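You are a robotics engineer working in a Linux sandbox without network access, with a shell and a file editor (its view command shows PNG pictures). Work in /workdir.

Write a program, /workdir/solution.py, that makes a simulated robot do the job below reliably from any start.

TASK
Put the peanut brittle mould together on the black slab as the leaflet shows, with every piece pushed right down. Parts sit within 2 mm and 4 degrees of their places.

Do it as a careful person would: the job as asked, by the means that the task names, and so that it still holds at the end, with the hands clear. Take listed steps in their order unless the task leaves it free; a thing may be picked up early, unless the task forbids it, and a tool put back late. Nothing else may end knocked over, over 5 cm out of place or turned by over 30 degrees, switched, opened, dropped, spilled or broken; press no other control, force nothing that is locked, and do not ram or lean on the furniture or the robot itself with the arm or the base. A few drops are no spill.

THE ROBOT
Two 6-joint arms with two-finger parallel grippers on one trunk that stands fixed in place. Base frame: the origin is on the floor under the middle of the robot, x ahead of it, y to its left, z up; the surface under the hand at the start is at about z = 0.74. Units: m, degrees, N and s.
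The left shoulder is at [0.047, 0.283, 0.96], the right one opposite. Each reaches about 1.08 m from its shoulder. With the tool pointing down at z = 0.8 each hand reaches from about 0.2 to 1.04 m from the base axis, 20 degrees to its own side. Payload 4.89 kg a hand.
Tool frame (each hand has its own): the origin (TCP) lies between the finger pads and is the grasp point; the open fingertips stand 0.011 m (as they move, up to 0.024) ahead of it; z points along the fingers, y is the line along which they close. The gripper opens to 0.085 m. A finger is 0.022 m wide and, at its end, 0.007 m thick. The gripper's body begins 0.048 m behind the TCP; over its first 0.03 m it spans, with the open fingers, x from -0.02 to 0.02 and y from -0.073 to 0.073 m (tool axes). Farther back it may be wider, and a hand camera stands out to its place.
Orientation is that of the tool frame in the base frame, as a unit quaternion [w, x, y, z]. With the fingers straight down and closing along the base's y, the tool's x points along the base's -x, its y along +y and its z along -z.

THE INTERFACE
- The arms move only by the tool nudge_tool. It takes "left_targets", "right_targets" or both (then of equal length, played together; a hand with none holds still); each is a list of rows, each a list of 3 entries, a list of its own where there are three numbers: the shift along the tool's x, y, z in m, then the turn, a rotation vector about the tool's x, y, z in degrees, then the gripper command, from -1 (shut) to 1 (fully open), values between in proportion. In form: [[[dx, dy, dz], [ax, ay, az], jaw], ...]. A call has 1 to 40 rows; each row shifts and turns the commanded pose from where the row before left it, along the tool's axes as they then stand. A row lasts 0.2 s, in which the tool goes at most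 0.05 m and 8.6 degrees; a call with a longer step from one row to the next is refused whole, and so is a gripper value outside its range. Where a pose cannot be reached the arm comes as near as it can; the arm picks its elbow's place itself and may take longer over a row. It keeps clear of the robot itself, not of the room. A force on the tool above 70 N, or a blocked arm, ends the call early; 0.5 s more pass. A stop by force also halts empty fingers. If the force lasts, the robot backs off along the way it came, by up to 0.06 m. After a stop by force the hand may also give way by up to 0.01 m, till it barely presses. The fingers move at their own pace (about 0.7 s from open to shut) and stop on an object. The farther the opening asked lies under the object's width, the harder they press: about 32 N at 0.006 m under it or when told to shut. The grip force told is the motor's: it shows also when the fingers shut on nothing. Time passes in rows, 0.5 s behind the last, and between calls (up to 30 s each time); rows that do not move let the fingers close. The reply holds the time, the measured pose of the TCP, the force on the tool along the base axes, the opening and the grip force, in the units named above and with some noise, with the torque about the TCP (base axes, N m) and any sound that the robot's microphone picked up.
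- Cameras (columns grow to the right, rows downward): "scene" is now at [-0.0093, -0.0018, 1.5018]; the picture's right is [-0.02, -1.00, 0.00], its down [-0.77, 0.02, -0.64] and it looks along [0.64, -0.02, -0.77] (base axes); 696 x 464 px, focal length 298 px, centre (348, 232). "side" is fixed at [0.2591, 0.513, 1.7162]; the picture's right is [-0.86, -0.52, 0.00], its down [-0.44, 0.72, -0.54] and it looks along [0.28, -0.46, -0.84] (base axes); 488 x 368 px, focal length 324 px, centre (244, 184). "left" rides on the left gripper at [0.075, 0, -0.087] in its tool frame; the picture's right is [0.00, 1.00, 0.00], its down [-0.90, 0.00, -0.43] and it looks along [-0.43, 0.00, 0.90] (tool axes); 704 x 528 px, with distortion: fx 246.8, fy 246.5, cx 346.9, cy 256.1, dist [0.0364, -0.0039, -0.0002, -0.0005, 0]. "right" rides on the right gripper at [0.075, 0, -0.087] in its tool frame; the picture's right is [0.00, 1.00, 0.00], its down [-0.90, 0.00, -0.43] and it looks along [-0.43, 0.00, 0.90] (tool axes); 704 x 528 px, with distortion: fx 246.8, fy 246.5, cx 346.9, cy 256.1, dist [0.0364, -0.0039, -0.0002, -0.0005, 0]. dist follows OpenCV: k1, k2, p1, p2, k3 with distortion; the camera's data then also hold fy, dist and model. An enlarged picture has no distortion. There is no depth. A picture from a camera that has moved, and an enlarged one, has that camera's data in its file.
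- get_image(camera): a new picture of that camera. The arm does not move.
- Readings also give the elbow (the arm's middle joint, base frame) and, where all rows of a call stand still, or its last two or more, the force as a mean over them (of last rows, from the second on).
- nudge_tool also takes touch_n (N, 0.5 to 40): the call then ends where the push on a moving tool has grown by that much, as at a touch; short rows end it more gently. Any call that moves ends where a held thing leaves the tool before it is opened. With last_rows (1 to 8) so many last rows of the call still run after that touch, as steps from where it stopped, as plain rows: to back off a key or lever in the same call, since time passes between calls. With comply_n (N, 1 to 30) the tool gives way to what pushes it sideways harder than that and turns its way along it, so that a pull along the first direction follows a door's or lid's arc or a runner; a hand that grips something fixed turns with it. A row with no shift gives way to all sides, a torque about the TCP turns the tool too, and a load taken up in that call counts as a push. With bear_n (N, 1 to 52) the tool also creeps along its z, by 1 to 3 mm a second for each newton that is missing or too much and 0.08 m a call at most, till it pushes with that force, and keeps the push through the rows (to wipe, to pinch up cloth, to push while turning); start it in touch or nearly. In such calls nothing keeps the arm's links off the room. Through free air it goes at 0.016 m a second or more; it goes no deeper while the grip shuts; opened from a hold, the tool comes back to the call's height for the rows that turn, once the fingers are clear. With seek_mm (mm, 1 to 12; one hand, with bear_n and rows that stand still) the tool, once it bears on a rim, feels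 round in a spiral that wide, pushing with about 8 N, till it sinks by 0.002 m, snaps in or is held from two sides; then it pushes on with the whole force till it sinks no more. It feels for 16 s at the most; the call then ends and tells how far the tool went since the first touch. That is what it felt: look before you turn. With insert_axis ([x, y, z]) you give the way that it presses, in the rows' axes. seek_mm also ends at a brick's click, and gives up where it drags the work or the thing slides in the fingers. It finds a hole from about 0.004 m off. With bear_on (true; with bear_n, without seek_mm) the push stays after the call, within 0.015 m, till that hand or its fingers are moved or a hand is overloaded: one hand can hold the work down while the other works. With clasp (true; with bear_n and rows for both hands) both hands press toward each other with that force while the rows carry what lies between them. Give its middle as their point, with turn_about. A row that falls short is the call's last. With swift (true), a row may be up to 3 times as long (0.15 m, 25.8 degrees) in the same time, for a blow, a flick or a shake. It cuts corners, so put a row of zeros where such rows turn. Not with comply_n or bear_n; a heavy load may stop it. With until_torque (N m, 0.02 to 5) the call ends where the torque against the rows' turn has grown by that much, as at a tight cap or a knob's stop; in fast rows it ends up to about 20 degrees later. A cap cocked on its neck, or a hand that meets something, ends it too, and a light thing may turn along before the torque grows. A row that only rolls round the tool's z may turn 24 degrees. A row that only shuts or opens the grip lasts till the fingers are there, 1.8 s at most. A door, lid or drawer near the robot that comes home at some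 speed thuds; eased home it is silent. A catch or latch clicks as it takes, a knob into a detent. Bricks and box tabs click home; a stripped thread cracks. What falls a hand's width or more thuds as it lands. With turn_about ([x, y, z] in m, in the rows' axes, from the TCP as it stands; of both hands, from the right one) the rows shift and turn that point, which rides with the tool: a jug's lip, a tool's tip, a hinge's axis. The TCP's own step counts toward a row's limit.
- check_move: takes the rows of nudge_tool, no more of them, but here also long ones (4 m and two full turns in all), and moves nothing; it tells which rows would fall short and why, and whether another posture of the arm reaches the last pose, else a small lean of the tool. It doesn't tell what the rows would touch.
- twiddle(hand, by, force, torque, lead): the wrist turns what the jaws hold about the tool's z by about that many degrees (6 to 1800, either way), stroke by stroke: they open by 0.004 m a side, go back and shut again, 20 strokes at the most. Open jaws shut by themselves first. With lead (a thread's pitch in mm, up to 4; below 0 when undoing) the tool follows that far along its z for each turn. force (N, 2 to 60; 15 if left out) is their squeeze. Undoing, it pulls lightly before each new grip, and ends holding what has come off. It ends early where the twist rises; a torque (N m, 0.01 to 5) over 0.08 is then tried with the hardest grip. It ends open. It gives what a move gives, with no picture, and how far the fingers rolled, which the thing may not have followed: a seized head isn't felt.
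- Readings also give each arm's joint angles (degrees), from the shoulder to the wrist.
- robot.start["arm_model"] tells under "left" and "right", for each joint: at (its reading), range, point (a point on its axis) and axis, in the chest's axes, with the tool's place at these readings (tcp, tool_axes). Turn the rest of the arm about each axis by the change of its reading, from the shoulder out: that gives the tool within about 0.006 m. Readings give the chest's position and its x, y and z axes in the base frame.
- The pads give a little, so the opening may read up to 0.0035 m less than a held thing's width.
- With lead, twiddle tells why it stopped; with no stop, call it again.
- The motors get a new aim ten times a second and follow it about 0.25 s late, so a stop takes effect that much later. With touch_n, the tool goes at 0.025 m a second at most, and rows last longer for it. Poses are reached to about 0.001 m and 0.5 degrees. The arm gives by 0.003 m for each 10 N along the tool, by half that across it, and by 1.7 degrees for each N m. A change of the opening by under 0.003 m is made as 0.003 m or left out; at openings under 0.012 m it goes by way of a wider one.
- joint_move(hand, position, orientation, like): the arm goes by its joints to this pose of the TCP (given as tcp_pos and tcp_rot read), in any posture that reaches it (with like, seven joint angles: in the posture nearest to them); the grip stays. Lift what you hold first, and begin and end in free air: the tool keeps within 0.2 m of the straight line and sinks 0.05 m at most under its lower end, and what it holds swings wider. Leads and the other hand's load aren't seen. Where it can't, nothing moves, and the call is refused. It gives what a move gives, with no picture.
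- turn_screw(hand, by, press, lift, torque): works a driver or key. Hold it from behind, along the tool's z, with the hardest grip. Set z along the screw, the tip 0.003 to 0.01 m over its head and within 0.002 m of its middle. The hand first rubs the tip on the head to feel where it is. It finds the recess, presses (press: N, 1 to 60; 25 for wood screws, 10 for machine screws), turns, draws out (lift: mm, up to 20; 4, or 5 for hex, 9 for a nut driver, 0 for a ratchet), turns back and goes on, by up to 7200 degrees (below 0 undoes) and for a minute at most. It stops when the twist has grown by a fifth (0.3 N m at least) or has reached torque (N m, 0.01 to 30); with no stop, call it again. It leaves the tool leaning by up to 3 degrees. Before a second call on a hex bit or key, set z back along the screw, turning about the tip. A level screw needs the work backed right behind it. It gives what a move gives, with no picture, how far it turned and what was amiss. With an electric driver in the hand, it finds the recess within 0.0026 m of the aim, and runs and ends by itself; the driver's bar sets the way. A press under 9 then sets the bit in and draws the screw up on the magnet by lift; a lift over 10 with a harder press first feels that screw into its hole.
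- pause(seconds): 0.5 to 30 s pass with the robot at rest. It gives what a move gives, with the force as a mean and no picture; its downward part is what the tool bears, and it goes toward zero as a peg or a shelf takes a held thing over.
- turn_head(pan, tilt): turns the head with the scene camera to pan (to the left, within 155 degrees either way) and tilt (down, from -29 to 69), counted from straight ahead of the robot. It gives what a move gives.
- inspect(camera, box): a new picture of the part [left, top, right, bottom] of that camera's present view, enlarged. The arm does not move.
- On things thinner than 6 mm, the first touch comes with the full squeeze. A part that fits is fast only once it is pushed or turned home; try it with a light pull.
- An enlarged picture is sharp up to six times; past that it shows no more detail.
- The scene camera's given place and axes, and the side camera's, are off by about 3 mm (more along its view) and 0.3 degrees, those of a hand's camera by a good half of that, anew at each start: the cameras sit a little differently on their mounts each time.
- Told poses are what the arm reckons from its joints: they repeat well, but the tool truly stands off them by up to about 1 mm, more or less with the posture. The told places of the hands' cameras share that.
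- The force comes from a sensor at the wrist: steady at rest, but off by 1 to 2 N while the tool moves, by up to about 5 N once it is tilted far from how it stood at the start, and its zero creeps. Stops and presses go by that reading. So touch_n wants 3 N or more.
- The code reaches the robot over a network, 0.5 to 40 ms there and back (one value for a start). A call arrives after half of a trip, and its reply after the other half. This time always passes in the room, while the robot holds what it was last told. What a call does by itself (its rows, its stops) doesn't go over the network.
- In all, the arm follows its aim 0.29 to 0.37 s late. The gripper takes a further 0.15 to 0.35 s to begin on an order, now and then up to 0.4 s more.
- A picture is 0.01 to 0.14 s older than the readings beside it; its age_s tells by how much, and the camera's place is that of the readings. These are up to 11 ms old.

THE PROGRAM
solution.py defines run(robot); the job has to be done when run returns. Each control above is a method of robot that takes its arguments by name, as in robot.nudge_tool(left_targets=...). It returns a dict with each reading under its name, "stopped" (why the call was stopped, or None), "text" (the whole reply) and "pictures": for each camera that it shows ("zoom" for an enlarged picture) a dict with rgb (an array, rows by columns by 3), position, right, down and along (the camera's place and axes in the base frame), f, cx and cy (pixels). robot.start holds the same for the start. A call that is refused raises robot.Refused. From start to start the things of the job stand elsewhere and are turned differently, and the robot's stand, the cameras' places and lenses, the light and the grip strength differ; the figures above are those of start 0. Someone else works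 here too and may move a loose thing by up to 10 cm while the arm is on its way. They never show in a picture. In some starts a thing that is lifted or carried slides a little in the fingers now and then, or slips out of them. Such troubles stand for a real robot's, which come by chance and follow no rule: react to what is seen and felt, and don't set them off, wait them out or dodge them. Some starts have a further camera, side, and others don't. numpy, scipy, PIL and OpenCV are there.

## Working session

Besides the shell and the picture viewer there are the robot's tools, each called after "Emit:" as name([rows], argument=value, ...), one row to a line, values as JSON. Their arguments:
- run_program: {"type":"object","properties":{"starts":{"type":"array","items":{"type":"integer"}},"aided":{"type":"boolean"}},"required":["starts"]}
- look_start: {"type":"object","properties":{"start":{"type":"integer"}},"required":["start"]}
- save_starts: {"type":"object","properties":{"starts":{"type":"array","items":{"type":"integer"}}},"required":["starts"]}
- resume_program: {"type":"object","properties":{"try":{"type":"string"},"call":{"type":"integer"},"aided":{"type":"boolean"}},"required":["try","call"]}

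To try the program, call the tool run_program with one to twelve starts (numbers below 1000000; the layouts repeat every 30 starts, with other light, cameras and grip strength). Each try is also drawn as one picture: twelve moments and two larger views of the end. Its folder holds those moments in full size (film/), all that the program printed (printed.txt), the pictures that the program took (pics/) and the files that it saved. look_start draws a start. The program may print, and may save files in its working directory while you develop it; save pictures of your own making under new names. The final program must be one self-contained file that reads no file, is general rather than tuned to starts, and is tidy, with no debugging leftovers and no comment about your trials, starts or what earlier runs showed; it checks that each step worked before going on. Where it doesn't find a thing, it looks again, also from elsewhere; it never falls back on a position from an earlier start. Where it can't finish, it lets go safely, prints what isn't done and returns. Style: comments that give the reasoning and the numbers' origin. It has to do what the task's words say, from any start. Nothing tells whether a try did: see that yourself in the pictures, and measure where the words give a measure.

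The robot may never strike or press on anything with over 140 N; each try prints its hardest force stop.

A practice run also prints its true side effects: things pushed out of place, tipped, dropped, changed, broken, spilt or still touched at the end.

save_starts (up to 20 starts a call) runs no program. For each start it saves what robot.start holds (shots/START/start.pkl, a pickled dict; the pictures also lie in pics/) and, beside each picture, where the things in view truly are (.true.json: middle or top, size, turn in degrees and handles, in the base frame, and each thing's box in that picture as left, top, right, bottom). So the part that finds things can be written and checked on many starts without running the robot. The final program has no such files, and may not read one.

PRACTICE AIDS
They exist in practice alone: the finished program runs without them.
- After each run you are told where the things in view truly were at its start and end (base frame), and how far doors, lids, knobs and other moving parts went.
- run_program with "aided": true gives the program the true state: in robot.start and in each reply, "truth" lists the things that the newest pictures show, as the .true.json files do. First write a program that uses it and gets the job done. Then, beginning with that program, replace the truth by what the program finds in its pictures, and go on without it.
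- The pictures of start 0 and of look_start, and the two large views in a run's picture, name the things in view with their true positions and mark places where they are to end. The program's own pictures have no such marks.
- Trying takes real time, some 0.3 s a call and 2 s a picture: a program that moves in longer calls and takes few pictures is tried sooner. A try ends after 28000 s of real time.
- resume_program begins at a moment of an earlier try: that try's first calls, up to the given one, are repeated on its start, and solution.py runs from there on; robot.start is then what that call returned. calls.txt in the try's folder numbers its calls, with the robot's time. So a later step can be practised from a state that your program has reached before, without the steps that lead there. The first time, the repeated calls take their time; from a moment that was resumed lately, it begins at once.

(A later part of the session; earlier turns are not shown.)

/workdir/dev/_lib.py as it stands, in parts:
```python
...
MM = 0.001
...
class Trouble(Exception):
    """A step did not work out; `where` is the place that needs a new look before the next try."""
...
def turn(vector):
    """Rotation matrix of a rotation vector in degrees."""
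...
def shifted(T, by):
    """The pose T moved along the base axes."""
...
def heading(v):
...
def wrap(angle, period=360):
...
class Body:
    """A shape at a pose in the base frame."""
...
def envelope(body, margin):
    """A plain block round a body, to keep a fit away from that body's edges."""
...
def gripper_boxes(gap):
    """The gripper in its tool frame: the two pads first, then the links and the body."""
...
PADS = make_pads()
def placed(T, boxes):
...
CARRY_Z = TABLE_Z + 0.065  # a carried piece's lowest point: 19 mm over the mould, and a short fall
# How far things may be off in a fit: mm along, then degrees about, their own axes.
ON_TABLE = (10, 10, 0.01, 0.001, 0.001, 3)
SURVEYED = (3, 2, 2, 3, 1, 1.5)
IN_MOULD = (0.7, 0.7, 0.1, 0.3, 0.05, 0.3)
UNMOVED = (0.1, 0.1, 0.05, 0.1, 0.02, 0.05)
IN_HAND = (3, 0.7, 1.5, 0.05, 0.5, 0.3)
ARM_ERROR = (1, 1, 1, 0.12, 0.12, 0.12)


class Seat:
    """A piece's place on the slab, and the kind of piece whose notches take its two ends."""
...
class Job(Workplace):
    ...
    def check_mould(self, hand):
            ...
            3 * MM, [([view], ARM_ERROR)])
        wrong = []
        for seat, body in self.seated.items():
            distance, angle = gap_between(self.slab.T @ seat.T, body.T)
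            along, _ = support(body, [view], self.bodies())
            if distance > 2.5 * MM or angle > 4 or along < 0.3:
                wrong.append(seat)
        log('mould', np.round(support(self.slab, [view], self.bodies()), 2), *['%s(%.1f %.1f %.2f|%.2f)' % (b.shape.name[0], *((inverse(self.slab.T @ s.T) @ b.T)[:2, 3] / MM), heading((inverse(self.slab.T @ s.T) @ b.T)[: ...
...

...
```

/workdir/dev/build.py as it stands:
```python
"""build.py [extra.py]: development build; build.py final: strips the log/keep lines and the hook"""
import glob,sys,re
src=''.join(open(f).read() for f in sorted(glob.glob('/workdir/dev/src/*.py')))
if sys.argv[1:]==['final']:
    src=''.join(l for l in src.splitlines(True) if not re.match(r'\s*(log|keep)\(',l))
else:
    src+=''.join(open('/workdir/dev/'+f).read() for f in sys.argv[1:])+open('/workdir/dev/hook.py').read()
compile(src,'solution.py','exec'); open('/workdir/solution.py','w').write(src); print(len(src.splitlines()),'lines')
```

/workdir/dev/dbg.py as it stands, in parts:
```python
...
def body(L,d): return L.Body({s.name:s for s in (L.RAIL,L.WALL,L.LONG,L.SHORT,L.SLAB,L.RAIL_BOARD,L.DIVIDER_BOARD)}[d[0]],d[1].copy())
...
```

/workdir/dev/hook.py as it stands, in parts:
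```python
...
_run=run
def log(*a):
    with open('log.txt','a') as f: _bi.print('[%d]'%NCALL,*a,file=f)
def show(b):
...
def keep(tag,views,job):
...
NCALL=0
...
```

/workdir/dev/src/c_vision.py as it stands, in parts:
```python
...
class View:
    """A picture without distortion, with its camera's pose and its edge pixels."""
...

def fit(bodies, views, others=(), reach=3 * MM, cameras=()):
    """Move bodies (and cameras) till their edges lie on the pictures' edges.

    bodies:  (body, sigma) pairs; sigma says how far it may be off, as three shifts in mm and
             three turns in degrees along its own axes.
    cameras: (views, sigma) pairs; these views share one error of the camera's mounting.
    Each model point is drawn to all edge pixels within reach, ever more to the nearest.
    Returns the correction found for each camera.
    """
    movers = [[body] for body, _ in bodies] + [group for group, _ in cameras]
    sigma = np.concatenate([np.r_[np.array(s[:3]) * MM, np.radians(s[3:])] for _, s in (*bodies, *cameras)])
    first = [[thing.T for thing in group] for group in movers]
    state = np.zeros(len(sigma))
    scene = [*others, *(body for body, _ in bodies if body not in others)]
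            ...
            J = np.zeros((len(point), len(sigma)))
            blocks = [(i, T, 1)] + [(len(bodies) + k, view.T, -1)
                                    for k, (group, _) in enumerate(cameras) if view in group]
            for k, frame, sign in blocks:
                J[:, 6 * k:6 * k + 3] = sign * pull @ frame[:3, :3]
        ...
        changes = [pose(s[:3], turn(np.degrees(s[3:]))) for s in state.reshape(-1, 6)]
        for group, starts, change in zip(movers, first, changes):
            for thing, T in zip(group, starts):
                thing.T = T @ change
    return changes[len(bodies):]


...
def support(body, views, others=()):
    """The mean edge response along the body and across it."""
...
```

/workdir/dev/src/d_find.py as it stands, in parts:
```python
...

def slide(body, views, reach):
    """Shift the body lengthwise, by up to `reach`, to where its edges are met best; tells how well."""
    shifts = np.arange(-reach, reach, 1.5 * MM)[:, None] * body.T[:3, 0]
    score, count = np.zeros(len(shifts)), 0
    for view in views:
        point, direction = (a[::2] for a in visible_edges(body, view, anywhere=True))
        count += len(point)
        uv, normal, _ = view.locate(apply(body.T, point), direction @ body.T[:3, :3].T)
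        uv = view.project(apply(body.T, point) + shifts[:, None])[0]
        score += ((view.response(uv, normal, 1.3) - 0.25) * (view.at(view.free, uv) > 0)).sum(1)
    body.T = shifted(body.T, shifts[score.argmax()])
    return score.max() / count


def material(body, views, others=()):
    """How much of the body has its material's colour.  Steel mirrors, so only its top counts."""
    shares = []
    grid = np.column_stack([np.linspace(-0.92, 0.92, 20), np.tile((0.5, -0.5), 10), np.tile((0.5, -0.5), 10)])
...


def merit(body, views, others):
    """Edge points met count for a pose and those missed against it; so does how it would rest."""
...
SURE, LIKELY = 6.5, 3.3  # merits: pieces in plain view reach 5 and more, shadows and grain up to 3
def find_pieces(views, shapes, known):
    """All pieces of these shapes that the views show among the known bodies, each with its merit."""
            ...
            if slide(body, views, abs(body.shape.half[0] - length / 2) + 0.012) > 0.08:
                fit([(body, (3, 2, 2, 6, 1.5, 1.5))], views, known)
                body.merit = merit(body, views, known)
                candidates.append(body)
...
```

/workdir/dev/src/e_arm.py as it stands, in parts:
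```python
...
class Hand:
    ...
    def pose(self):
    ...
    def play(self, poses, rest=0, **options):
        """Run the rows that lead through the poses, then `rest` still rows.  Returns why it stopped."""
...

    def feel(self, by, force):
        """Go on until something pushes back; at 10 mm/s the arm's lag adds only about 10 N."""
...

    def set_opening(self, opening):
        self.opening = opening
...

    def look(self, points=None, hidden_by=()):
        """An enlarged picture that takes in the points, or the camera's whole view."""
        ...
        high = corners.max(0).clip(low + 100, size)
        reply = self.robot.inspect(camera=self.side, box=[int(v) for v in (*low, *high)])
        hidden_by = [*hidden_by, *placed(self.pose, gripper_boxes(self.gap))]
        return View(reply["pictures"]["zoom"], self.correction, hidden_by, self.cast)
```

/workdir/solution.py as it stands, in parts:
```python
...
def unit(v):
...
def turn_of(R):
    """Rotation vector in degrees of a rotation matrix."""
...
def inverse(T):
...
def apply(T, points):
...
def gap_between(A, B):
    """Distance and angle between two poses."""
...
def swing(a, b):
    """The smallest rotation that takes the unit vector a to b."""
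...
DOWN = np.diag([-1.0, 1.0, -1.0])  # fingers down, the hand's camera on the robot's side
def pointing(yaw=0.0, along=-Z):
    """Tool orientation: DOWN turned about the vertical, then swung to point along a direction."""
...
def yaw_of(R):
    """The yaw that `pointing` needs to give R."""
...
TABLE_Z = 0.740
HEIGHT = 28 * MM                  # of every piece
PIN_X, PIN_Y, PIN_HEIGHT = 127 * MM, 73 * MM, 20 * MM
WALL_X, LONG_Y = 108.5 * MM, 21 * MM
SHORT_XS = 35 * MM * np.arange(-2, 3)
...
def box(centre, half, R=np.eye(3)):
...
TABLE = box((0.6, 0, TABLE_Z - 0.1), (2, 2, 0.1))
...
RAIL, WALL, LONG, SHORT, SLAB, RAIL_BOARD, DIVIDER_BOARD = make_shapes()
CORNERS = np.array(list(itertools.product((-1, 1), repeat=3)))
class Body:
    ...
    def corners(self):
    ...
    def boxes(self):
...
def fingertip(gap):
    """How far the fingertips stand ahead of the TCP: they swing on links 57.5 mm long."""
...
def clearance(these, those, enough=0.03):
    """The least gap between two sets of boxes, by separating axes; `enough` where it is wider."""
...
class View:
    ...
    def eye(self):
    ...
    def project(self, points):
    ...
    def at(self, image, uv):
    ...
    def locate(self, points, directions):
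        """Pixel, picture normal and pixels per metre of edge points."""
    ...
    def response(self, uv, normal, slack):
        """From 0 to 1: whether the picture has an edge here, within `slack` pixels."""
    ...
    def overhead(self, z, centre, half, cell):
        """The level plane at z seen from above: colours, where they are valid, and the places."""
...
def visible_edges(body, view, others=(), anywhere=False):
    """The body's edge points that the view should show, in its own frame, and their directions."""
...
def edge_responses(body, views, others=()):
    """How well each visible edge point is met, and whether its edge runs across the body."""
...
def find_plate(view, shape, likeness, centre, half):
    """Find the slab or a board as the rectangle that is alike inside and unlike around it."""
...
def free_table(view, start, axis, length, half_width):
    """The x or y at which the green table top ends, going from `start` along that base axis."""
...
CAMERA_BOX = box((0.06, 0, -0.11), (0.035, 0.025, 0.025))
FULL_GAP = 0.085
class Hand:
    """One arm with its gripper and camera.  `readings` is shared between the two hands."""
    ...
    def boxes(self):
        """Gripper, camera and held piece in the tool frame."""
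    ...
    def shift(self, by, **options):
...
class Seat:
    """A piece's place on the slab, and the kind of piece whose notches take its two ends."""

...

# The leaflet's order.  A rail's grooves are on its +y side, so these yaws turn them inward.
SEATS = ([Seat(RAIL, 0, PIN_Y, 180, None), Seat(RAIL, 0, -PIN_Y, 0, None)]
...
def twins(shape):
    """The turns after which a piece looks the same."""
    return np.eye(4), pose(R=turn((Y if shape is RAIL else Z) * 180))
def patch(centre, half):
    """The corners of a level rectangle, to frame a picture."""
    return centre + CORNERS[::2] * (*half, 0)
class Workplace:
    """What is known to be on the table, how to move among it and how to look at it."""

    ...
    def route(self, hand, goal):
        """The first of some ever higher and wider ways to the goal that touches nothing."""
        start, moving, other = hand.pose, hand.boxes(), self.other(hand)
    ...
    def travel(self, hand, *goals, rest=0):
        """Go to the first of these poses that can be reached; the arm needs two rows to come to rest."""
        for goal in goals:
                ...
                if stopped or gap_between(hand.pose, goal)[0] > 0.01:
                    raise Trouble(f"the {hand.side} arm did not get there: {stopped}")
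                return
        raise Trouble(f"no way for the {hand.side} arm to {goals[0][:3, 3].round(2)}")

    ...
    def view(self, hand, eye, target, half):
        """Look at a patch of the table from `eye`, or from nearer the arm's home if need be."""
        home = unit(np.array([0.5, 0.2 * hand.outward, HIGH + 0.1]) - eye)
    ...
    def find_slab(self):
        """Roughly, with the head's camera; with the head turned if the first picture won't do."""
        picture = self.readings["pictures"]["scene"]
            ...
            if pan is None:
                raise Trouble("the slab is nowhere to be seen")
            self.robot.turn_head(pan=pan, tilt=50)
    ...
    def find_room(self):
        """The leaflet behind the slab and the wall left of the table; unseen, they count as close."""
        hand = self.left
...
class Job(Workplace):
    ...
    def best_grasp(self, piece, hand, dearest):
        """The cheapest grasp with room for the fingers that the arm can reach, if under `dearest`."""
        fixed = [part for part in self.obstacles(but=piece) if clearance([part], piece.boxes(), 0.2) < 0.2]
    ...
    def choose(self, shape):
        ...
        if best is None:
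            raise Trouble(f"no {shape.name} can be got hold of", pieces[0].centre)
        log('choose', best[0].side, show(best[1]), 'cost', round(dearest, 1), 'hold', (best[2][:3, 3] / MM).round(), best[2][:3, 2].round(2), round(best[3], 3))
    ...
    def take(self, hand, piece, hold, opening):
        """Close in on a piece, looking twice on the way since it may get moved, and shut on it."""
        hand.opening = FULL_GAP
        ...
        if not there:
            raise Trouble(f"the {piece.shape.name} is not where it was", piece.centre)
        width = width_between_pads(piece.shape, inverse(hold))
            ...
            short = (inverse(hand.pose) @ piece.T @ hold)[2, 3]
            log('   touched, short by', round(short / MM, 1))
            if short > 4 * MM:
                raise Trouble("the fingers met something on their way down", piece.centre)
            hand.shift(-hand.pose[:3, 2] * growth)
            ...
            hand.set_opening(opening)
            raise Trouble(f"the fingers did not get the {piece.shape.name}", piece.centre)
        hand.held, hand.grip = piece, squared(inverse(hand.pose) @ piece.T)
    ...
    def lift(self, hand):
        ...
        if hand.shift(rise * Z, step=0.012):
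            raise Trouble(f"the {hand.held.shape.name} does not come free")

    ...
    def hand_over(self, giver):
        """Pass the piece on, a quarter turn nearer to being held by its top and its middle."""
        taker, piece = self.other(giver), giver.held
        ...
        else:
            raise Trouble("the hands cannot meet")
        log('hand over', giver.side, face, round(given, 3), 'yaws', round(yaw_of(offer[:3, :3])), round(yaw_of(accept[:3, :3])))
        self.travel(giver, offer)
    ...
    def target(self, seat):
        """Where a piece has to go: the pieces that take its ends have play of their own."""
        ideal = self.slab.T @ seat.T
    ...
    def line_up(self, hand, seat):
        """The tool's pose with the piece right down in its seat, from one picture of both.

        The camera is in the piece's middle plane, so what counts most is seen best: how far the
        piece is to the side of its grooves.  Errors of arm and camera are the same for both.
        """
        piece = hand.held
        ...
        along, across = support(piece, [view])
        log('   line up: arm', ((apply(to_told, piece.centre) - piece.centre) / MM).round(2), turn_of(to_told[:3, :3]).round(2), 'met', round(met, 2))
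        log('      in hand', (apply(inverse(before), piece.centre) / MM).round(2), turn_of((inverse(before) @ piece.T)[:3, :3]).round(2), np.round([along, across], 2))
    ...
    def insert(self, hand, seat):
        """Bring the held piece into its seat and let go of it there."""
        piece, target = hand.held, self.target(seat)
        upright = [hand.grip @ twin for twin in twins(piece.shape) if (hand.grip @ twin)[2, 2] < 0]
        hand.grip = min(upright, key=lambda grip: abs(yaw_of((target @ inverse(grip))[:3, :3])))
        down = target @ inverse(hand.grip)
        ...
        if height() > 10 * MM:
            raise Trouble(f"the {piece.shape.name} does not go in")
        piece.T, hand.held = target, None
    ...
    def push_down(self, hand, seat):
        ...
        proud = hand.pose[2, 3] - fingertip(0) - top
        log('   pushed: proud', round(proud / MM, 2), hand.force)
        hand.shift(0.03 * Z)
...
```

```bash
cd /workdir/dev
python3 - <<'E'
p='src/e_arm.py'; s=open(p).read()
a=s.index('    def feel(self'); b=s.index('    def set_opening')
s=s[:a]+'''    def feel(self, by, force, step=2 * MM):
        """Go on until something pushes back; the arm's lag adds some 5 N for each mm of a row."""
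        rows = int(np.linalg.norm(by) / step) + 1
        return self.play([shifted(self.pose, by * (k + 1) / rows) for k in range(rows)], touch_n=force)

'''+s[b:]
s=s.replace('''    def look(self, points=None, hidden_by=()):''','''    def picture(self, points=None):''')
s=s.replace('''        reply = self.robot.inspect(camera=self.side, box=[int(v) for v in (*low, *high)])
        hidden_by = [*hidden_by, *placed(self.pose, gripper_boxes(self.gap))]
        return View(reply["pictures"]["zoom"], self.correction, hidden_by, self.cast)
''','''        return self.robot.inspect(camera=self.side, box=[int(v) for v in (*low, *high)])["pictures"]["zoom"]

    def look(self, points=None, hidden_by=()):
        hidden_by = [*hidden_by, *placed(self.pose, gripper_boxes(self.gap))]
        return View(self.picture(points), self.correction, hidden_by, self.cast)

    def calibrate(self):
        """The camera sits some 2 mm off its told place; the open pads in its picture show how."""
        pads = Body(PADS, self.pose)
        view = View(self.picture(envelope(pads, 0.008).corners))
        self.correction, = fit([(pads, FIXED)], [view], reach=6 * MM, cameras=[([view], (2, 2, 3, 0.05, 0.05, 0.15))])
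        log('camera', self.side, (self.correction[:3, 3] / MM).round(1), np.round(support(pads, [view]), 2))
        if min(support(pads, [view])) < 0.45:
            raise Trouble(f"the {self.side} camera does not show the fingers")
''')
open(p,'w').write(s)
p='src/c_vision.py'; s=open(p).read()
s=s.replace('''def fit(bodies, views''','''# How far things may be off in a fit: mm along, then degrees about, their own axes.
FIXED = (0.001,) * 6
ON_TABLE = (10, 10, 0.01, 0.001, 0.001, 3)
GUESSED = (3, 2, 2, 6, 1.5, 1.5)
SURVEYED = (3, 2, 2, 0.5, 1, 1.5)
UNMOVED = (0.1, 0.1, 0.05, 0.1, 0.02, 0.05)
ARM_ERROR = (1, 1, 1, 0.12, 0.12, 0.12)


def fit(bodies, views''')
s=s.replace('''    bodies:  (body, sigma) pairs; sigma says how far it may be off, as three shifts in mm and
             three turns in degrees along its own axes.
    cameras: (views, sigma) pairs; these views share one error of the camera's mounting.
''','''    bodies are (body, sigma) pairs and cameras (view, sigma) pairs, with sigmas as above.
''')
s=s.replace('''    movers = [[body] for body, _ in bodies] + [group for group, _ in cameras]
    sigma = np.concatenate([np.r_[np.array(s[:3]) * MM, np.radians(s[3:])] for _, s in (*bodies, *cameras)])
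    first = [[thing.T for thing in group] for group in movers]
''','''    movers, sigmas = zip(*bodies, *cameras)
    sigma = np.concatenate([np.r_[np.array(s[:3]) * MM, np.radians(s[3:])] for s in sigmas])
    first = [thing.T for thing in movers]
''')
s=s.replace('''            blocks = [(i, T, 1)] + [(len(bodies) + k, view.T, -1)
                                    for k, (group, _) in enumerate(cameras) if view in group]
''','''            blocks = [(i, T, 1)] + [(k, view.T, -1) for k, thing in enumerate(movers) if thing is view]
''')
s=s.replace('''        for group, starts, change in zip(movers, first, changes):
            for thing, T in zip(group, starts):
                thing.T = T @ change
''','''        for thing, T, change in zip(movers, first, changes):
            thing.T = T @ change
''')
open(p,'w').write(s)
p='src/e_arm.py'; s=open(p).read()
s=s.replace("cameras=[([view], (2, 2, 3, 0.05, 0.05, 0.15))]","cameras=[(view, (2, 2, 3, 0.05, 0.05, 0.15))]")
open(p,'w').write(s)
p='src/d_find.py'; s=open(p).read()
s=s.replace("fit([(body, (3, 2, 2, 6, 1.5, 1.5))], views, known)\n","fit([(body, GUESSED)], views, known)\n                level(body, views, known)\n")
s=s.replace('''def material(body''','''def level(body, views, others):
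    """The roll of a thin piece shows poorly; within a few degrees of a face, it rests on that face."""
    off = wrap(heading(body.T[2, 2:0:-1]), 90)
    if abs(off) < 8:
        body.T = body.T @ pose(R=turn(-off * X))
        fit([(body, SURVEYED)], views, others, 2 * MM)


def material(body''')
open(p,'w').write(s)
E
grep -n "cameras=\|\[view\], ARM" src/*.py
```

```text
src/c_vision.py:142:def fit(bodies, views, others=(), reach=3 * MM, cameras=()):
src/e_arm.py:181:        self.correction, = fit([(pads, FIXED)], [view], reach=6 * MM, cameras=[(view, (2, 2, 3, 0.05, 0.05, 0.15))])
src/f_job.py:157:                          cameras=[(group, (2, 2, 2.5, 0.2, 0.2, 0.2)) for group in views.values()])
src/g_job.py:161:        fit([(body, UNMOVED) for body in mould], [view], others, 3 * MM, [([view], ARM_ERROR)])
src/g_job.py:220:            3 * MM, [([view], ARM_ERROR)])
```

```bash
cd /workdir/dev; cat > src/f_job.py <<'E'


# ------------------------------------------------------------------------------------ the table

HIGH = TABLE_Z + 0.33      # a TCP at this height passes over the leaflet, which is 0.265 tall
CARRY_Z = TABLE_Z + 0.065  # a carried piece's lowest point: 19 mm over the mould, and a short fall


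class Seat:
    """A piece's place on the slab, and the kind of piece whose notches take its two ends."""

    def __init__(self, shape, x, y, yaw, bearer):
        self.shape, self.bearer = shape, bearer
        self.T = pose((x, y, SLAB.half[2] + HEIGHT / 2), turn(Z * yaw))
        self.entry = HEIGHT if bearer else PIN_HEIGHT  # it first meets something this far up


# The leaflet's order.  A rail's grooves are on its +y side, so these yaws turn them inward.
SEATS = ([Seat(RAIL, 0, PIN_Y, 180, None), Seat(RAIL, 0, -PIN_Y, 0, None)]
         + [Seat(WALL, x, 0, 90, RAIL) for x in (-WALL_X, WALL_X)]
         + [Seat(LONG, 0, y, 0, WALL) for y in (LONG_Y, -LONG_Y)]
         + [Seat(SHORT, x, 0, 90, RAIL) for x in SHORT_XS])


def twins(shape):
    """The turns after which a piece looks the same."""
    return np.eye(4), pose(R=turn((Y if shape is RAIL else Z) * 180))


def patch(centre, half):
    """The corners of a level rectangle, to frame a picture."""
    return centre + CORNERS[::2] * (*half, 0)


class Workplace:
    """What is known to be on the table, how to move among it and how to look at it."""

    def __init__(self, robot):
        self.robot, self.readings = robot, dict(robot.start)
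        self.left, self.right = self.hands = [Hand(robot, side, self.readings) for side in ("left", "right")]
        self.room, self.leaflet = [TABLE], []
        self.slab, self.boards, self.loose, self.seated = None, {}, [], {}
        self.surveys = 0

    def other(self, hand):
        return self.right if hand is self.left else self.left

    def hand_for(self, point):
        """The hand on that side of the slab, unless it is full."""
        hand = self.left if point[1] > self.slab.centre[1] else self.right
        return self.other(hand) if hand.held else hand

    def bodies(self, but=None):
        return [body for body in (self.slab, *self.boards.values(), *self.loose, *self.seated.values())
                if body is not but]

    def obstacles(self, but=None):
        return self.room + self.leaflet + [part for body in self.bodies(but) for part in body.boxes()]

    def missing(self, shape):
        at_hand = [*self.loose, *self.seated.values(), *(hand.held for hand in self.hands if hand.held)]
        return sum(seat.shape is shape for seat in SEATS) - sum(body.shape is shape for body in at_hand)

    # ------------------------------------------------------------------------------------ moving

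    def route(self, hand, goal):
        """The first of some ever higher and wider ways to the goal that touches nothing."""
        start, moving, other = hand.pose, hand.boxes(), self.other(hand)
        fixed = self.obstacles() + placed(other.pose, other.boxes())
        room = min(0.01, *(clearance(placed(T, moving), fixed) - MM for T in (start, goal)))
        ways = [[goal]]
        for z in (TABLE_Z + 0.12, TABLE_Z + 0.2, HIGH):
            up, over = (shifted(T, Z * max(z - T[2, 3], 0)) for T in (start, goal))
            ways += [[up, goal], [over, goal], [up, over, goal],
                     [up, shifted(up, -0.07 * X), shifted(over, -0.07 * X), over, goal]]
        for goals in ways:
            way = hand.plan(goals, 0.03 if hand.held else 0.045)
            if way and all(clearance(placed(T, moving), fixed, 0.011) > room for T in way[0]):
                return way[0]
        return None

    def travel(self, hand, *goals, rest=0):
        """Go to the first of these poses that can be reached; the arm needs two rows to come to rest."""
        for goal in goals:
            way = hand.plan([goal]) and self.route(hand, goal)
            if way:
                stopped = hand.play(way, rest)
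                if stopped or gap_between(hand.pose, goal)[0] > 0.01:
                    raise Trouble(f"the {hand.side} arm did not get there: {stopped}")
                return
        raise Trouble(f"no way for the {hand.side} arm to {goals[0][:3, 3].round(2)}")

    def park(self, hand):
        """Out of the other hand's way; a piece is kept low, in case it falls."""
        place = np.array([0.42, self.slab.centre[1] + (0.36 if hand is self.left else -0.5),
                          TABLE_Z + 0.12 if hand.held else HIGH])
        if np.linalg.norm(hand.pose[:3, 3] - place) > 0.05:
            self.travel(hand, *(pose(place - hand.outward * less * Y, DOWN) for less in (0, 0.04)))

    # ----------------------------------------------------------------------------------- looking

    def view(self, hand, eye, target, half):
        """Look at a patch of the table from `eye`, or from nearer the arm's home if need be."""
        hand.opening = FULL_GAP
        home = unit(np.array([0.5, 0.2 * hand.outward, HIGH + 0.1]) - eye)
        self.travel(hand, *(hand.aimed(eye + home * by, target) for by in np.arange(0, 0.25, 0.03)), rest=2)
        return hand.look(patch(target, half), self.leaflet)

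    def spot_slab(self):
        """Roughly, with the head's camera; with the head turned if the first picture won't do."""
        picture = self.readings["pictures"].get("scene")
        grippers = [(T, half + 0.008) for hand in self.hands for T, half in placed(hand.pose, gripper_boxes(hand.gap))]
        for pan in (0, 20, -20, None):
            self.slab = picture and find_plate(View(picture, hidden_by=grippers), SLAB, blackness, (0.65, 0), (0.35, 0.5))
            if self.slab:
                return
            if pan is None:
                raise Trouble("the slab is nowhere to be seen")
            self.robot.turn_head(pan=pan, tilt=50)
            picture = self.robot.get_image(camera="scene")["pictures"]["scene"]

    def follow_slab(self, guess, views, reach):
        """Measure the slab; what is on it has gone along with it."""
        slab = Body(SLAB, guess.T)
        fit([(slab, ON_TABLE)], views, self.bodies(but=self.slab), reach)
        for body in self.seated.values():
            body.T = slab.T @ inverse(self.slab.T) @ body.T
        self.slab = slab

    def find_slab(self, hand):
        """From a wide view above it, which also shows the camera's colour cast: the slab is grey."""
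        self.park(self.other(hand))
        hand.opening = FULL_GAP
        self.travel(hand, pose((*self.slab.centre[:2] + (-0.03, 0.06 * hand.outward), HIGH), DOWN), rest=2)
        view = hand.look(hidden_by=self.leaflet)
        self.follow_slab(find_plate(view, SLAB, blackness, self.slab.centre[:2], (0.3, 0.3)) or self.slab, [view], 15 * MM)
        log('slab', show(self.slab), np.round(support(self.slab, [view], self.bodies()), 2))
        if min(support(self.slab, [view], self.bodies())) < 0.25:
            raise Trouble("the slab is not to be seen", self.slab.centre)
        if not self.seated:
            colours, valid, _ = view.overhead(TABLE_Z + 2 * SLAB.half[2], self.slab.centre[:2], (0.06, 0.06), 2 * MM)
            grey = np.median(colours[valid], axis=0) * hand.cast
            hand.cast = grey / grey.mean()
        return view

    def find_room(self, view):
        """The leaflet behind the slab and the wall left of the table; unseen, they count as close."""
        hand, (x, y, _) = self.left, self.slab.centre
        front = free_table(view, self.slab.centre + 0.125 * X, 0, 0.2, 0.1) or x + 0.15
        self.leaflet = [box((front + 0.1, y, TABLE_Z + 0.135), (0.105, 0.27, 0.135))]
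        self.travel(hand, pose((x - 0.08, y + 0.28, HIGH), DOWN), rest=2)
        edge = free_table(hand.look(), self.slab.centre + (-0.1, 0.47, 0), 1, 0.4, 0.15) or y + 0.55
        self.room = [TABLE, box((0.6, edge + 0.11, 1), (2, 0.1, 1))]
        hand.y_limit = edge - 0.045  # the wrist's housings are that thick
        log('room', round(front - x, 3), round(edge - y, 3))

    def survey(self, place, half=(0.19, 0.21)):
        """Bring up to date what lies loose in a patch of the table.  Returns the views."""
        centre, hand = np.array([*place[:2], TABLE_Z + 0.02]), self.hand_for(place)
        self.park(self.other(hand))
        # From a triangle, as any straight edge lies well across two of its sides; a new one each time.
        self.surveys += 1
        views = [self.view(hand, centre + 1.8 * half[1] * (turn(Z * angle) @ (0.26, 0, 1) - 0.1 * X), centre, half)
                 for angle in 47 * self.surveys + np.array([0, 120, 240])]
        keep('survey', views, self)

        def in_patch(body):
            return np.all(np.abs(body.centre - centre)[:2] < np.array(half) - 0.04)

        for shape in (RAIL_BOARD, DIVIDER_BOARD):
            board = self.boards.get(shape)
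            if board is None or (in_patch(board) and min(support(board, views, self.bodies())) < 0.4):
                board = find_plate(views[0], shape, yellowness, centre[:2], (0.3, 0.3))
                if board:
                    fit([(board, ON_TABLE)], views, reach=12 * MM)
                    log('board', show(board), np.round(support(board, views), 2))
                    if min(support(board, views)) > 0.42:
                        self.boards[shape] = board
        for piece in [piece for piece in self.loose if in_patch(piece)]:
            fit([(piece, SURVEYED)], views, self.bodies())
            piece.merit = merit(piece, views, self.bodies())
            if piece.merit < LIKELY:
                log('   gone', show(piece), round(piece.merit, 1))
                self.loose.remove(piece)
        for piece in find_pieces(views, [shape for shape in OFF_MIDDLE if self.missing(shape) > 0], self.bodies()):
            log('   found', show(piece), round(piece.merit, 1))
            self.loose.append(piece)
        for piece in sorted(self.loose, key=lambda piece: piece.merit):
            if self.missing(piece.shape) < 0:
                self.loose.remove(piece)
        return views

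    def search(self, shape, near):
        """Survey one patch after the other for missing pieces; not for long while others are at hand."""
        places = [self.slab.centre + (dx, dy, 0) for dx, dy in
                  ((0.02, 0.36), (0, 0), (0.02, -0.36), (-0.18, 0.18), (-0.18, -0.18), (0, -0.6))]
        for count, place in enumerate([near, *sorted(places, key=lambda place: np.linalg.norm(place - near))]):
            if not self.missing(shape) or (count > 1 and any(piece.shape is shape for piece in self.loose)):
                return
            self.survey(place)

    # ------------------------------------------------------------------------ checking the mould

    def misfit(self, piece, seat):
        """How far a piece's corners are off their places in the seat, sideways and upward."""
        ideal = CORNERS * piece.shape.half
        offs = [apply(inverse(self.slab.T @ seat.T) @ piece.T @ twin, ideal) - ideal for twin in twins(piece.shape)]
        off = min(offs, key=np.linalg.norm)
        return np.abs(off[:, :2]).max(), off[:, 2].max()

    def check_mould(self, views):
        """Measure the mould anew; returns the seats that look empty or whose pieces are off."""
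        keep('mould', views, self)
        self.follow_slab(self.slab, views, 6 * MM)
        sigma = (0.7, 0.7, 0.1, 0.3, 0.05, 0.3) if len(views) == 1 else (0.7, 0.7, 2, 0.3, 1, 0.3)  # one shows no depth
        fit([(self.slab, UNMOVED)] + [(body, sigma) for body in self.seated.values()], views, self.bodies(),
            3 * MM, [(view, ARM_ERROR) for view in views])
        log('mould', np.round(support(self.slab, views, self.bodies()), 2), *['%s(%.1f %.1f|%.2f)' % (b.shape.name[0], *np.array(self.misfit(b, s)) / MM, support(b, views, self.bodies())[0]) for s, b in self.seated.items()])
        return [seat for seat, body in self.seated.items()
                if max(self.misfit(body, seat)) > 2 * MM or (edge_responses(body, views, self.bodies())[0] - 0.25).sum() < 0]
E
cat > src/g_job.py <<'E'


# -------------------------------------------------------------------------------------- the job

# Rubs over the rim for a piece that has missed its notches: mm along it, mm across it.  The arm
# moves in steps of 1 mm, while a groove leaves 0.6 mm to either side.
WIGGLES = ((0, 1), (0, 2), (1.5, 1.5), (-3, 1.5), (1.5, 2.5))


class Job(Workplace):
    """The steps that put the pieces into the mould."""

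    def __init__(self, robot):
        super().__init__(robot)
        self.prepared = False
        self.last_seen = {}  # for each kind of piece, where to look first for a missing one
        self.botched = []    # tool poses of grasps that failed

    # -------------------------------------------------------------------------------- picking up

    def best_grasp(self, piece, hand, dearest):
        """The cheapest grasp with room for the fingers that the arm can reach, if under `dearest`."""
        fixed = [part for part in self.obstacles(but=piece) if clearance([part], piece.boxes(), 0.2) < 0.2]
        above = hand.plan([pose((0.5, piece.centre[1] * 0.7, HIGH), DOWN)])
        out_of_reach = set()
        for cost, hold, opening in grasps(piece, hand):
            if cost >= dearest:
                return None
            T, width = piece.T @ hold, width_between_pads(piece.shape, inverse(hold))
            key = (*hold[:3, :2].round(2).flat, hold[0, 3].round(3))
            if (key in out_of_reach or any(np.less(gap_between(T, other), (0.008, 20)).all() for other in self.botched[-3:])
                    or any(clearance(placed(T, gripper_boxes(gap) + [CAMERA_BOX]), fixed, 0.002) < MM for gap in (opening, width))):
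                continue
            if above and hand.plan([T @ pose(-0.12 * Z), T, shifted(T, 0.07 * Z)], 0.08, (above[0][-1], above[1])):
                return cost, hold, opening
            out_of_reach.add(key)
        return None

    def choose(self, shape):
        """The piece that is in the way, or else easiest to take, with its hand and grasp."""
        best, dearest = None, 60
        pieces = [piece for piece in self.loose if piece.shape is shape]
        for piece in sorted(pieces, key=lambda piece: np.linalg.norm(piece.centre - self.slab.centre)):
            raised = placed(pose(6 * MM * Z), piece.boxes())
            covered = clearance(raised, [part for other in self.loose if other is not piece for part in other.boxes()] + [TABLE]) < -MM
            on_slab = clearance(piece.boxes(), [(self.slab.T, SLAB.half + (0, 0, 0.1))]) < 0
            near = self.hand_for(piece.centre)
            for hand in (near, self.other(near)):
                extra = (20 * covered + 20 * (not on_slab) + 2 * (hand is not near)
                         + 10 * np.linalg.norm(piece.centre - self.slab.centre))
                grasp = self.best_grasp(piece, hand, dearest - extra)
                if grasp:
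                    dearest, best = grasp[0] + extra, (hand, piece, *grasp[1:])
        if best is None:
            self.botched = []
            raise Trouble(f"no {shape.name} can be " + ("got hold of" if pieces else "seen"), pieces[0].centre if pieces else None)
        log('choose', best[0].side, show(best[1]), 'cost', round(dearest, 1), 'hold', (best[2][:3, 3] / MM).round(), best[2][:3, 2].round(2), round(best[3], 3))
        return best

    def measure(self, hand, piece, sigma, reach):
        """Fit a piece in a new picture, and make sure that it is where it was thought to be."""
        other = self.other(hand)
        view = hand.look(envelope(piece, 0.012).corners, self.leaflet + placed(other.pose, gripper_boxes(other.gap)))
        keep('measure', [view], self)
        log('   measure', end=' ') or setattr(self, 'before', piece.T)
        fit([(piece, sigma)], [view], self.bodies(), reach)
        log(show(piece), 'moved', (apply(inverse(self.before), piece.centre) / MM).round(1), np.round([*support(piece, [view], self.bodies()), material(piece, [view], self.bodies())], 2))
        if support(piece, [view], self.bodies())[0] < 0.35 or not (other.held or material(piece, [view], self.bodies()) > 0.4):
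            raise Trouble(f"the {piece.shape.name} is not where it was", piece.centre)

    def take(self, hand, piece, hold, opening):
        """Close in on a piece, looking twice on the way since it may get moved, and shut on it."""
        hand.opening = FULL_GAP
        self.travel(hand, piece.T @ hold @ pose(-0.12 * Z), rest=2)
        self.measure(hand, piece, SURVEYED, 5 * MM)
        hand.opening = opening
        hand.move(piece.T @ hold @ pose(-0.035 * Z), rest=3)
        self.measure(hand, piece, (1, 1, 0.5, 0.3, 0.3, 0.5), 3 * MM)
        width = width_between_pads(piece.shape, inverse(hold))
        depth = np.abs(hold[:3, 2]) @ piece.shape.half + hold[:3, 3] @ hold[:3, 2] + fingertip(width)
        # The fingers grow longer as they shut; for flat steel they go down till they meet the ground.
        growth = fingertip(width) - fingertip(opening)
        goal = piece.T @ hold @ pose(Z * (growth + 7 * MM) * (depth < MM))
        hand.move(piece.T @ hold @ pose(-(depth + 4 * MM) * Z), touch_n=5)
        if hand.feel(goal[:3, 3] - hand.pose[:3, 3], 4):
            short = (inverse(hand.pose) @ piece.T @ hold)[2, 3]
            log('   touched, short by', round(short / MM, 1))
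            if short > 4 * MM:
                raise Trouble("the fingers met something on their way down", piece.centre)
            hand.shift(-hand.pose[:3, 2] * np.floor(growth / MM) * MM)
        hand.set_opening(0)
        log('   shut', hand.gap, hand.force, (inverse(hand.pose) @ piece.T)[:3, 3].round(4))
        if not 0.5 * width < hand.gap < width + 2.5 * MM:
            raise Trouble(f"the fingers did not get the {piece.shape.name}", piece.centre)
        hand.held, hand.grip = piece, squared(inverse(hand.pose) @ piece.T)

    def pick(self, shape):
        self.search(shape, self.last_seen[shape])
        hand, piece, hold, opening = self.choose(shape)
        self.park(self.other(hand))
        self.botched.append(piece.T @ hold)
        try:
            self.take(hand, piece, hold, opening)
        finally:  # it is in the hand now, or has to be looked for anew
            self.loose.remove(piece)
        self.lift(hand)
        self.botched.pop()
        return hand

    def lift(self, hand):
        rise = max(CARRY_Z - hand.held.corners[:, 2].min(), 0.02)
        if hand.shift(rise * Z, step=0.012):
            raise Trouble(f"the {hand.held.shape.name} does not come free", hand.held.centre)

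    def set_down(self, hand):
        """Press the held piece on a free bit of table, which also squares it in the fingers."""
        piece, fixed = hand.held, self.obstacles()
        spots = [pose((*self.slab.centre[:2] + (dx, dy * hand.outward), hand.pose[2, 3]), pointing(yaw_of(hand.pose[:3, :3])))
                 for dx in (-0.19, -0.23) for dy in (0.05, 0.15, -0.05, 0.25)]
        drop = apply(spots[0] @ hand.grip, CORNERS * piece.shape.half)[:, 2].min() - TABLE_Z
        self.travel(hand, *sorted(spots, key=lambda spot: -clearance(placed(shifted(spot, -drop * Z), hand.boxes()), fixed[1:], 0.015)))
        hand.shift(-(drop - 0.02) * Z, step=0.012)
        if not hand.feel(-0.03 * Z, 14):
            raise Trouble("the table is not where it should be")
        R = piece.T[:3, :3]
        axis = np.abs(R[2]).argmax()
        piece.T = pose((*piece.centre[:2], TABLE_Z + piece.shape.half[axis]), swing(R[:, axis] * np.sign(R[2, axis]), Z) @ R)
        log('   set down', ((inverse(hand.grip) @ inverse(hand.pose) @ piece.T)[:3, 3] / MM).round(1))
        hand.grip = inverse(hand.pose) @ piece.T

    # ------------------------------------------------------------------------------ handing over

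    def hand_over(self, giver):
        """Pass the piece on, a quarter turn nearer to being held by its top and its middle."""
        taker, piece = self.other(giver), giver.held
        shape, face, given = piece.shape, face_held(giver.grip), inverse(giver.grip)[0, 3]
        away = -np.copysign(1, given)
        if face[1]:
            faces, along = (Z, -Z) if shape is RAIL else (Z,), away * max(APART - abs(given), 0)
        else:
            faces, along = (Y, -Y), away * (APART + MM)
        self.park(taker)
        options = []
        for new, camera_side, spin in itertools.product(faces, (1, -1), (0, -15, 15, -30, 30)):
            # The piece points away from the robot and each hand leans 45 degrees to its own side.
            up, side = unit(face + new), unit(face - new) * giver.outward
            T = pose((self.slab.centre[0] - 0.13, self.slab.centre[1], TABLE_Z + 0.1),
                     turn(Z * spin) @ np.array([np.cross(side, up), side, up]))
            hold = hold_on(shape, new, along, camera_side, DEEP if new[2] else 0.012)
            offer, accept = T @ inverse(giver.grip), T @ hold
            options.append((abs(spin) + (abs(yaw_of(offer[:3, :3])) + abs(yaw_of(accept[:3, :3]))) / 6, offer, accept, hold))
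        for _, offer, accept, hold in sorted(options, key=lambda option: option[0]):
            if giver.plan([offer]) and taker.plan([accept @ pose(-0.12 * Z), accept]):
                break
        else:
            raise Trouble("the hands cannot meet")
        log('hand over', giver.side, face, round(given, 3), 'yaws', round(yaw_of(offer[:3, :3])), round(yaw_of(accept[:3, :3])))
        self.travel(giver, offer)
        self.take(taker, piece, hold, width_between_pads(shape, inverse(hold)) + 0.018)
        giver.held = None
        giver.set_opening(giver.gap + 0.016)
        giver.move(giver.pose @ pose(-0.08 * Z))
        self.park(giver)
        return taker

    # -------------------------------------------------------------------------------- putting in

    def target(self, seat):
        """Where a piece has to go: the pieces that take its ends have play of their own."""
        ideal = self.slab.T @ seat.T
        ends = apply(ideal, np.outer((-1, 1), seat.shape.half[0] * X))
        bearers = [(self.slab.T @ other.T, body) for other, body in self.seated.items() if other.shape is seat.bearer]
        for end in ends if bearers else ():
            place, body = min(bearers, key=lambda bearer: np.linalg.norm(bearer[0][:3, 3] - end))
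            end[:] = apply(body.T @ inverse(place), end)
        return pose((*ends.mean(0)[:2], ideal[2, 3]), turn(Z * heading(ends[1] - ends[0])))

    def line_up(self, hand, seat):
        """The tool's pose with the piece right down in its seat, from one picture of both.

        The camera is in the piece's middle plane, so what counts most is seen best: how far the
        piece is to the side of its grooves.  Errors of arm and camera are the same for both.
        """
        piece, target = hand.held, self.target(seat)
        upright = [hand.grip @ twin for twin in twins(piece.shape) if (hand.grip @ twin)[2, 2] < 0]
        hand.grip = min(upright, key=lambda grip: abs(yaw_of((target @ inverse(grip))[:3, :3])))
        # The camera sees 0.12 m along the piece.  A near end is held back from its groove, so that
        # both show plainly; for a far end the hand goes on till the camera sees its place.
        end = hand.grip[0, 3] + piece.shape.half[0]
        over = shifted(target, Z * (CARRY_Z + HEIGHT / 2 - target[2, 3])) @ inverse(hand.grip)
        self.travel(hand, over @ pose(X * (-0.012 if end < 0.1 else end - 0.095)), rest=2)
        view = hand.look(apply(hand.pose, patch(np.array([0.07, 0, 0.05]), (0.07, 0.09))), self.leaflet)
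        keep('line_up', [view], self)
        told = view.T
        mould = list(self.seated.values()) if seat.bearer else [self.slab]
        others = self.bodies() + [envelope(piece, 2 * MM)]
        fit([(body, UNMOVED) for body in mould], [view], others, 3 * MM, [(view, ARM_ERROR)])
        met = np.concatenate([edge_responses(body, [view], others)[0] for body in mould]).mean()
        to_told = told @ inverse(view.T)
        piece.T = inverse(to_told) @ hand.pose @ hand.grip
        log('   line up: arm', ((apply(to_told, piece.centre) - piece.centre) / MM).round(2), turn_of(to_told[:3, :3]).round(2), 'met', round(met, 2)) or setattr(self, 'before', piece.T)
        slide(piece, [view], 6 * MM)
        fit([(piece, (2, 0.7, 1.5, 0.05, 0.3, 0.3))], [view], reach=1.5 * MM)
        log('      in hand', (apply(inverse(self.before), piece.centre) / MM).round(2), turn_of((inverse(self.before) @ piece.T)[:3, :3]).round(2), np.round(support(piece, [view]), 2))
        if met < 0.4 or support(piece, [view])[0] < 0.3:
            raise Trouble(f"the {piece.shape.name} or its seat does not show as it should", self.slab.centre)
        hand.grip = inverse(hand.pose) @ to_told @ piece.T
        return to_told @ target @ inverse(hand.grip)

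    def insert(self, hand, seat):
        """Bring the held piece into its seat and let go of it there.

        With some 5 N on one end a piece turns in the fingers and jams, so all of this is gentle.
        """
        piece, down = hand.held, self.line_up(hand, seat)

        def height():
            return hand.pose[2, 3] - down[2, 3]

        hand.move(shifted(down, Z * (seat.entry + 6 * MM)), step=4 * MM, rest=1)  # it may have slid down 4 mm
        for along, across in (*WIGGLES, (0, 0)):
            if height() > seat.entry - 5 * MM:
                hand.feel(Z * (seat.entry - 7 * MM - height()), 3, MM)
            if height() < seat.entry - 5 * MM:
                hand.feel(Z * (-6 * MM - height()), 6)
                across = min(across, 1)
            log('   down to', round(height() / MM, 1), hand.force, ((inverse(down) @ hand.pose)[:2, 3] / MM).round(2), turn_of((inverse(down) @ hand.pose)[:3, :3]).round(2))
            if height() < 6 * MM or not across:
                break
            pressed = hand.pose @ pose(np.array([along, 0, 2]) * MM)
            hand.play([pressed @ pose(Y * MM * across * k, turn(Z * yaw)) for k, yaw in
                       ((0, 0), (1, 0), (1, 0.5), (0, 0.5), (-1, 0.5), (-1, -0.5), (0, -0.5), (1, -0.5), (0, 0)) for _ in range(2)])
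        if height() > 6 * MM:
            raise Trouble(f"the {piece.shape.name} does not go in", self.slab.centre)
        piece.T, hand.held = self.target(seat), None
        self.seated[seat] = piece
        hand.set_opening(hand.gap + 0.013)
        hand.shift(Z * (piece.centre[2] + HEIGHT / 2 + 0.035 - hand.pose[2, 3]))

    def push_down(self, hand, seat, along):
        """Press on a piece with the shut fingers; how far they get shows whether it is right down."""
        place, now = self.slab.T @ seat.T, yaw_of(hand.pose[:3, :3])
        tip = apply(place, (along, 3.5 * MM, HEIGHT / 2 + fingertip(0)))  # one finger's middle on it
        hand.set_opening(0)
        self.travel(hand, pose(tip + 0.011 * Z, pointing(now + wrap(heading(place[:3, 0]) - now, 180))))
        hand.feel(-0.019 * Z, 15)
        proud = hand.pose[2, 3] - tip[2]
        log('   pushed: proud', round(proud / MM, 2), hand.force)
        hand.shift(0.03 * Z)
        return abs(proud) < 1.6 * MM

    # --------------------------------------------------------------------------------- the whole

    def prepare(self):
        self.spot_slab()
        for hand in self.hands:
            hand.calibrate()
        self.find_room(self.find_slab(self.left))
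        self.find_slab(self.right)
        for side, shapes in ((-1, (WALL, SHORT)), (1, (RAIL, LONG))):
            place = self.slab.centre + (0.02, 0.36 * side, 0)
            self.last_seen.update(dict.fromkeys(shapes, place))
            self.survey(place, (0.2, 0.23))
        self.prepared = True

    def install(self, seat):
        hand = next((hand for hand in self.hands if hand.held), None) or self.pick(seat.shape)
        if hand.held.shape is not seat.shape:  # an earlier piece has come out again
            self.put_away(hand)
            return
        while not ready_for_seat(seat.shape, hand.grip):
            hand = self.hand_over(hand)
        self.park(self.other(hand))
        self.insert(hand, seat)
        down = self.push_down(hand, seat, 0)
        view = self.view(hand, self.slab.centre + (-0.02, 0, 0.27), self.slab.centre + 0.02 * Z, (0.11, 0.16))
        if self.check_mould([view]) or not down:
            raise Trouble("the mould is not as it should be", self.slab.centre)

    def put_away(self, hand):
        self.set_down(hand)
        self.loose.append(hand.held)
        hand.held = None
        self.back_off(hand)

    def back_off(self, hand):
        if hand.pose[2, 3] < TABLE_Z + 0.2:
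            hand.set_opening(min(max(hand.gap + 0.012 * (hand.opening == 0), hand.opening), FULL_GAP))
            hand.move(hand.pose @ pose(-0.07 * Z))

    def mend_mould(self):
        """Look at the mould from three sides, press down what stands high and give up what is off."""
        hand = self.hand_for(self.slab.centre)
        self.find_slab(hand)
        views = self.survey(self.slab.centre, (0.15, 0.19))
        for seat in self.check_mould(views):
            del self.seated[seat]
            self.loose += find_pieces(views, [seat.shape], self.bodies())[:1]
        for seat, piece in itertools.product(SEATS, list(self.loose)):
            if seat not in self.seated and piece.shape is seat.shape and np.less(self.misfit(piece, seat), (2 * MM, 9 * MM)).all():
                self.loose.remove(piece)
                self.seated[seat] = piece
                piece.T = self.slab.T @ seat.T
                if not all([self.push_down(hand, seat, side * (seat.shape.half[0] - 0.025)) for side in (-1, 1)]):
                    del self.seated[seat]

    def recover(self, where):
        """Get the hands clear, and look again at the place of a trouble."""
        for hand in sorted(self.hands, key=lambda hand: bool(hand.held)):
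            if hand.held:
                self.lift(hand)
            else:
                self.back_off(hand)
        if where is None:
            return
        holder = next((hand for hand in self.hands if hand.held), None)
        if holder and ready_for_seat(holder.held.shape, holder.grip):
            self.set_down(holder)
            self.lift(holder)
        if np.linalg.norm((where - self.slab.centre)[:2]) < 0.1:
            self.mend_mould()
        elif not holder:
            self.survey(where)

    def next_seat(self):
        return next((seat for seat in SEATS if seat not in self.seated), None)

    def assemble(self):
        """Work through the seats; a trouble is met by a new look and a new try, six times in a row."""
        trouble, tries, most = None, 0, 0
        while tries < 7:
            try:
                if not self.prepared:
                    self.prepare()
                elif trouble:
                    self.recover(getattr(trouble, "where", None))
                trouble = None
                while self.next_seat():
                    self.install(self.next_seat())
                    if len(self.seated) > most:
                        tries, most = 0, len(self.seated)
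                self.mend_mould()
                if not self.next_seat():
                    return None
            except (Trouble, self.robot.Refused) as caught:
                log('TROUBLE', caught)
                trouble = caught
                if getattr(trouble, "where", None) is not None and self.prepared and self.next_seat():
                    self.last_seen[self.next_seat().shape] = trouble.where
            tries += 1
        return trouble or Trouble("a piece does not stay in its seat")

    def withdraw(self):
        """Lay down what is still held and take the hands away."""
        for hand in sorted(self.hands, key=lambda hand: bool(hand.held)):
            try:
                if hand.held:
                    self.lift(hand)
                    self.put_away(hand)
                else:
                    self.back_off(hand)
                if self.slab:
                    self.park(hand)
            except (Trouble, self.robot.Refused) as trouble:
                print(f"The {hand.side} hand could not withdraw: {trouble}")


def run(robot):
    job = Job(robot)
    trouble = job.assemble()
    job.withdraw()
    if trouble:
        print(f"Not done, since {trouble}.  Not in the mould:",
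              ", ".join(seat.shape.name for seat in SEATS if seat not in job.seated) or "nothing")
E
python3 - <<'E'
p='src/d_find.py'; s=open(p).read()
a=s.index('def slide('); b=s.index('def level(')
s=s[:a]+'''def slide(body, views, reach):
    """Shift the body lengthwise, by up to `reach`, to where its edges are met best; tells how well."""
    steps = np.arange(0, reach, 2.2 / views[0].locate(body.centre, X)[2])  # about two pixels each
    shifts = np.r_[steps, -steps[1:]][:, None] * body.T[:3, 0]
    score, count = -0.03 * np.linalg.norm(shifts, axis=1) / MM * (reach < 0.01), 0
    for view in views:
        point, direction = visible_edges(body, view, anywhere=True)
        some = (np.arange(len(point)) % 2 == 0) | (np.abs(direction[:, 0]) < 0.9)
        point, direction = apply(body.T, point[some]), direction[some] @ body.T[:3, :3].T
        count += len(point)
        normal, uv = view.locate(point, direction)[1], view.project(point + shifts[:, None])[0]
        score += ((view.response(uv, normal, 1.3) - 0.25) * (view.at(view.free, uv) > 0)).sum(1)
    body.T = shifted(body.T, shifts[score.argmax()])
    return score.max() / count


'''+s[b:]
open(p,'w').write(s)
p='hook.py'; s=open(p).read()
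s=s.replace('''def log(*a):
    with open('log.txt','a') as f: _bi.print('[%d]'%NCALL,*a,file=f)''','''def log(*a,end='\\n'):
    with open('log.txt','a') as f: _bi.print('[%d]'%NCALL,*a,file=f,end=end)''')
open(p,'w').write(s)
E
cat t5.py; python3 build.py; python3 -m pyflakes ../solution.py 2>/dev/null | head
```

```text
from dbg import *; L=lib(); from _lib import *
names={'rail':'grooved rail'}
for run in sys.argv[1:]:
  s=int(run.split('start')[1]); tr=truth(s)
  for tag,mk,st,n in kept(L,'/workdir/runs/'+run):
    if tag.startswith('survey'):
        vs=mk([st['room'][1]]); t=time.time(); slab=body(L,st['slab'])
        bd=find_plate(vs[0],RAIL_BOARD if 'left' in tag else DIVIDER_BOARD,yellowness,slab.centre[:2]+(0,.35 if 'left' in tag else -.35),(.3,.3))
        fit([(bd,(10,10,.01,.001,.001,3))],vs,reach=12*MM)
        c=find_pieces(vs,[RAIL,WALL,LONG,SHORT],[slab,bd]); print(s,tag,np.round(support(bd,vs),2),round(time.time()-t,1))
        for b in c:
            e=min((np.linalg.norm(b.centre-t['centre'])*1000,t['tilt']) for t in tr if t['name']==names.get(b.shape.name,b.shape.name))
            print('%6.1f'%b.merit,show(L,b),np.round([*support(b,vs,[slab,bd]+c),material(b,vs)],2),'err %.1f tilt %d'%e)
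1617 lines
```

```bash
cd /workdir/dev; python3 - <<'E'
p='src/f_job.py'; s=open(p).read()
s=s.replace('''        return [seat for seat, body in self.seated.items()
                if max(self.misfit(body, seat)) > 2 * MM or (edge_responses(body, views, self.bodies())[0] - 0.25).sum() < 0]
''','''        wrong = []
        for seat, body in self.seated.items():
            if not self.shows(body, views) or np.greater(self.misfit(body, seat), (2.5 * MM, 1.8 * MM)).any():
                wrong.append(seat)
        return wrong
''')
s=s.replace('''    def check_mould(self, views):''','''    def shows(self, body, views):
        """Whether the views have its edges, as far as nothing hides them."""
        return (edge_responses(body, views, self.bodies())[0] - 0.25).sum() >= 0

    def check_mould(self, views):''')
open(p,'w').write(s)
p='src/g_job.py'; s=open(p).read()
s=s.replace('''            del self.seated[seat]
            self.loose += find_pieces(views, [seat.shape], self.bodies())[:1]
''','''            if self.shows(self.seated[seat], views):
                self.loose.append(self.seated[seat])
            del self.seated[seat]
''')
s=s.replace('''                    del self.seated[seat]

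    def recover''','''                    self.loose.append(self.seated.pop(seat))

    def recover''')
open(p,'w').write(s)
E
python3 build.py
```

```text
1625 lines
```

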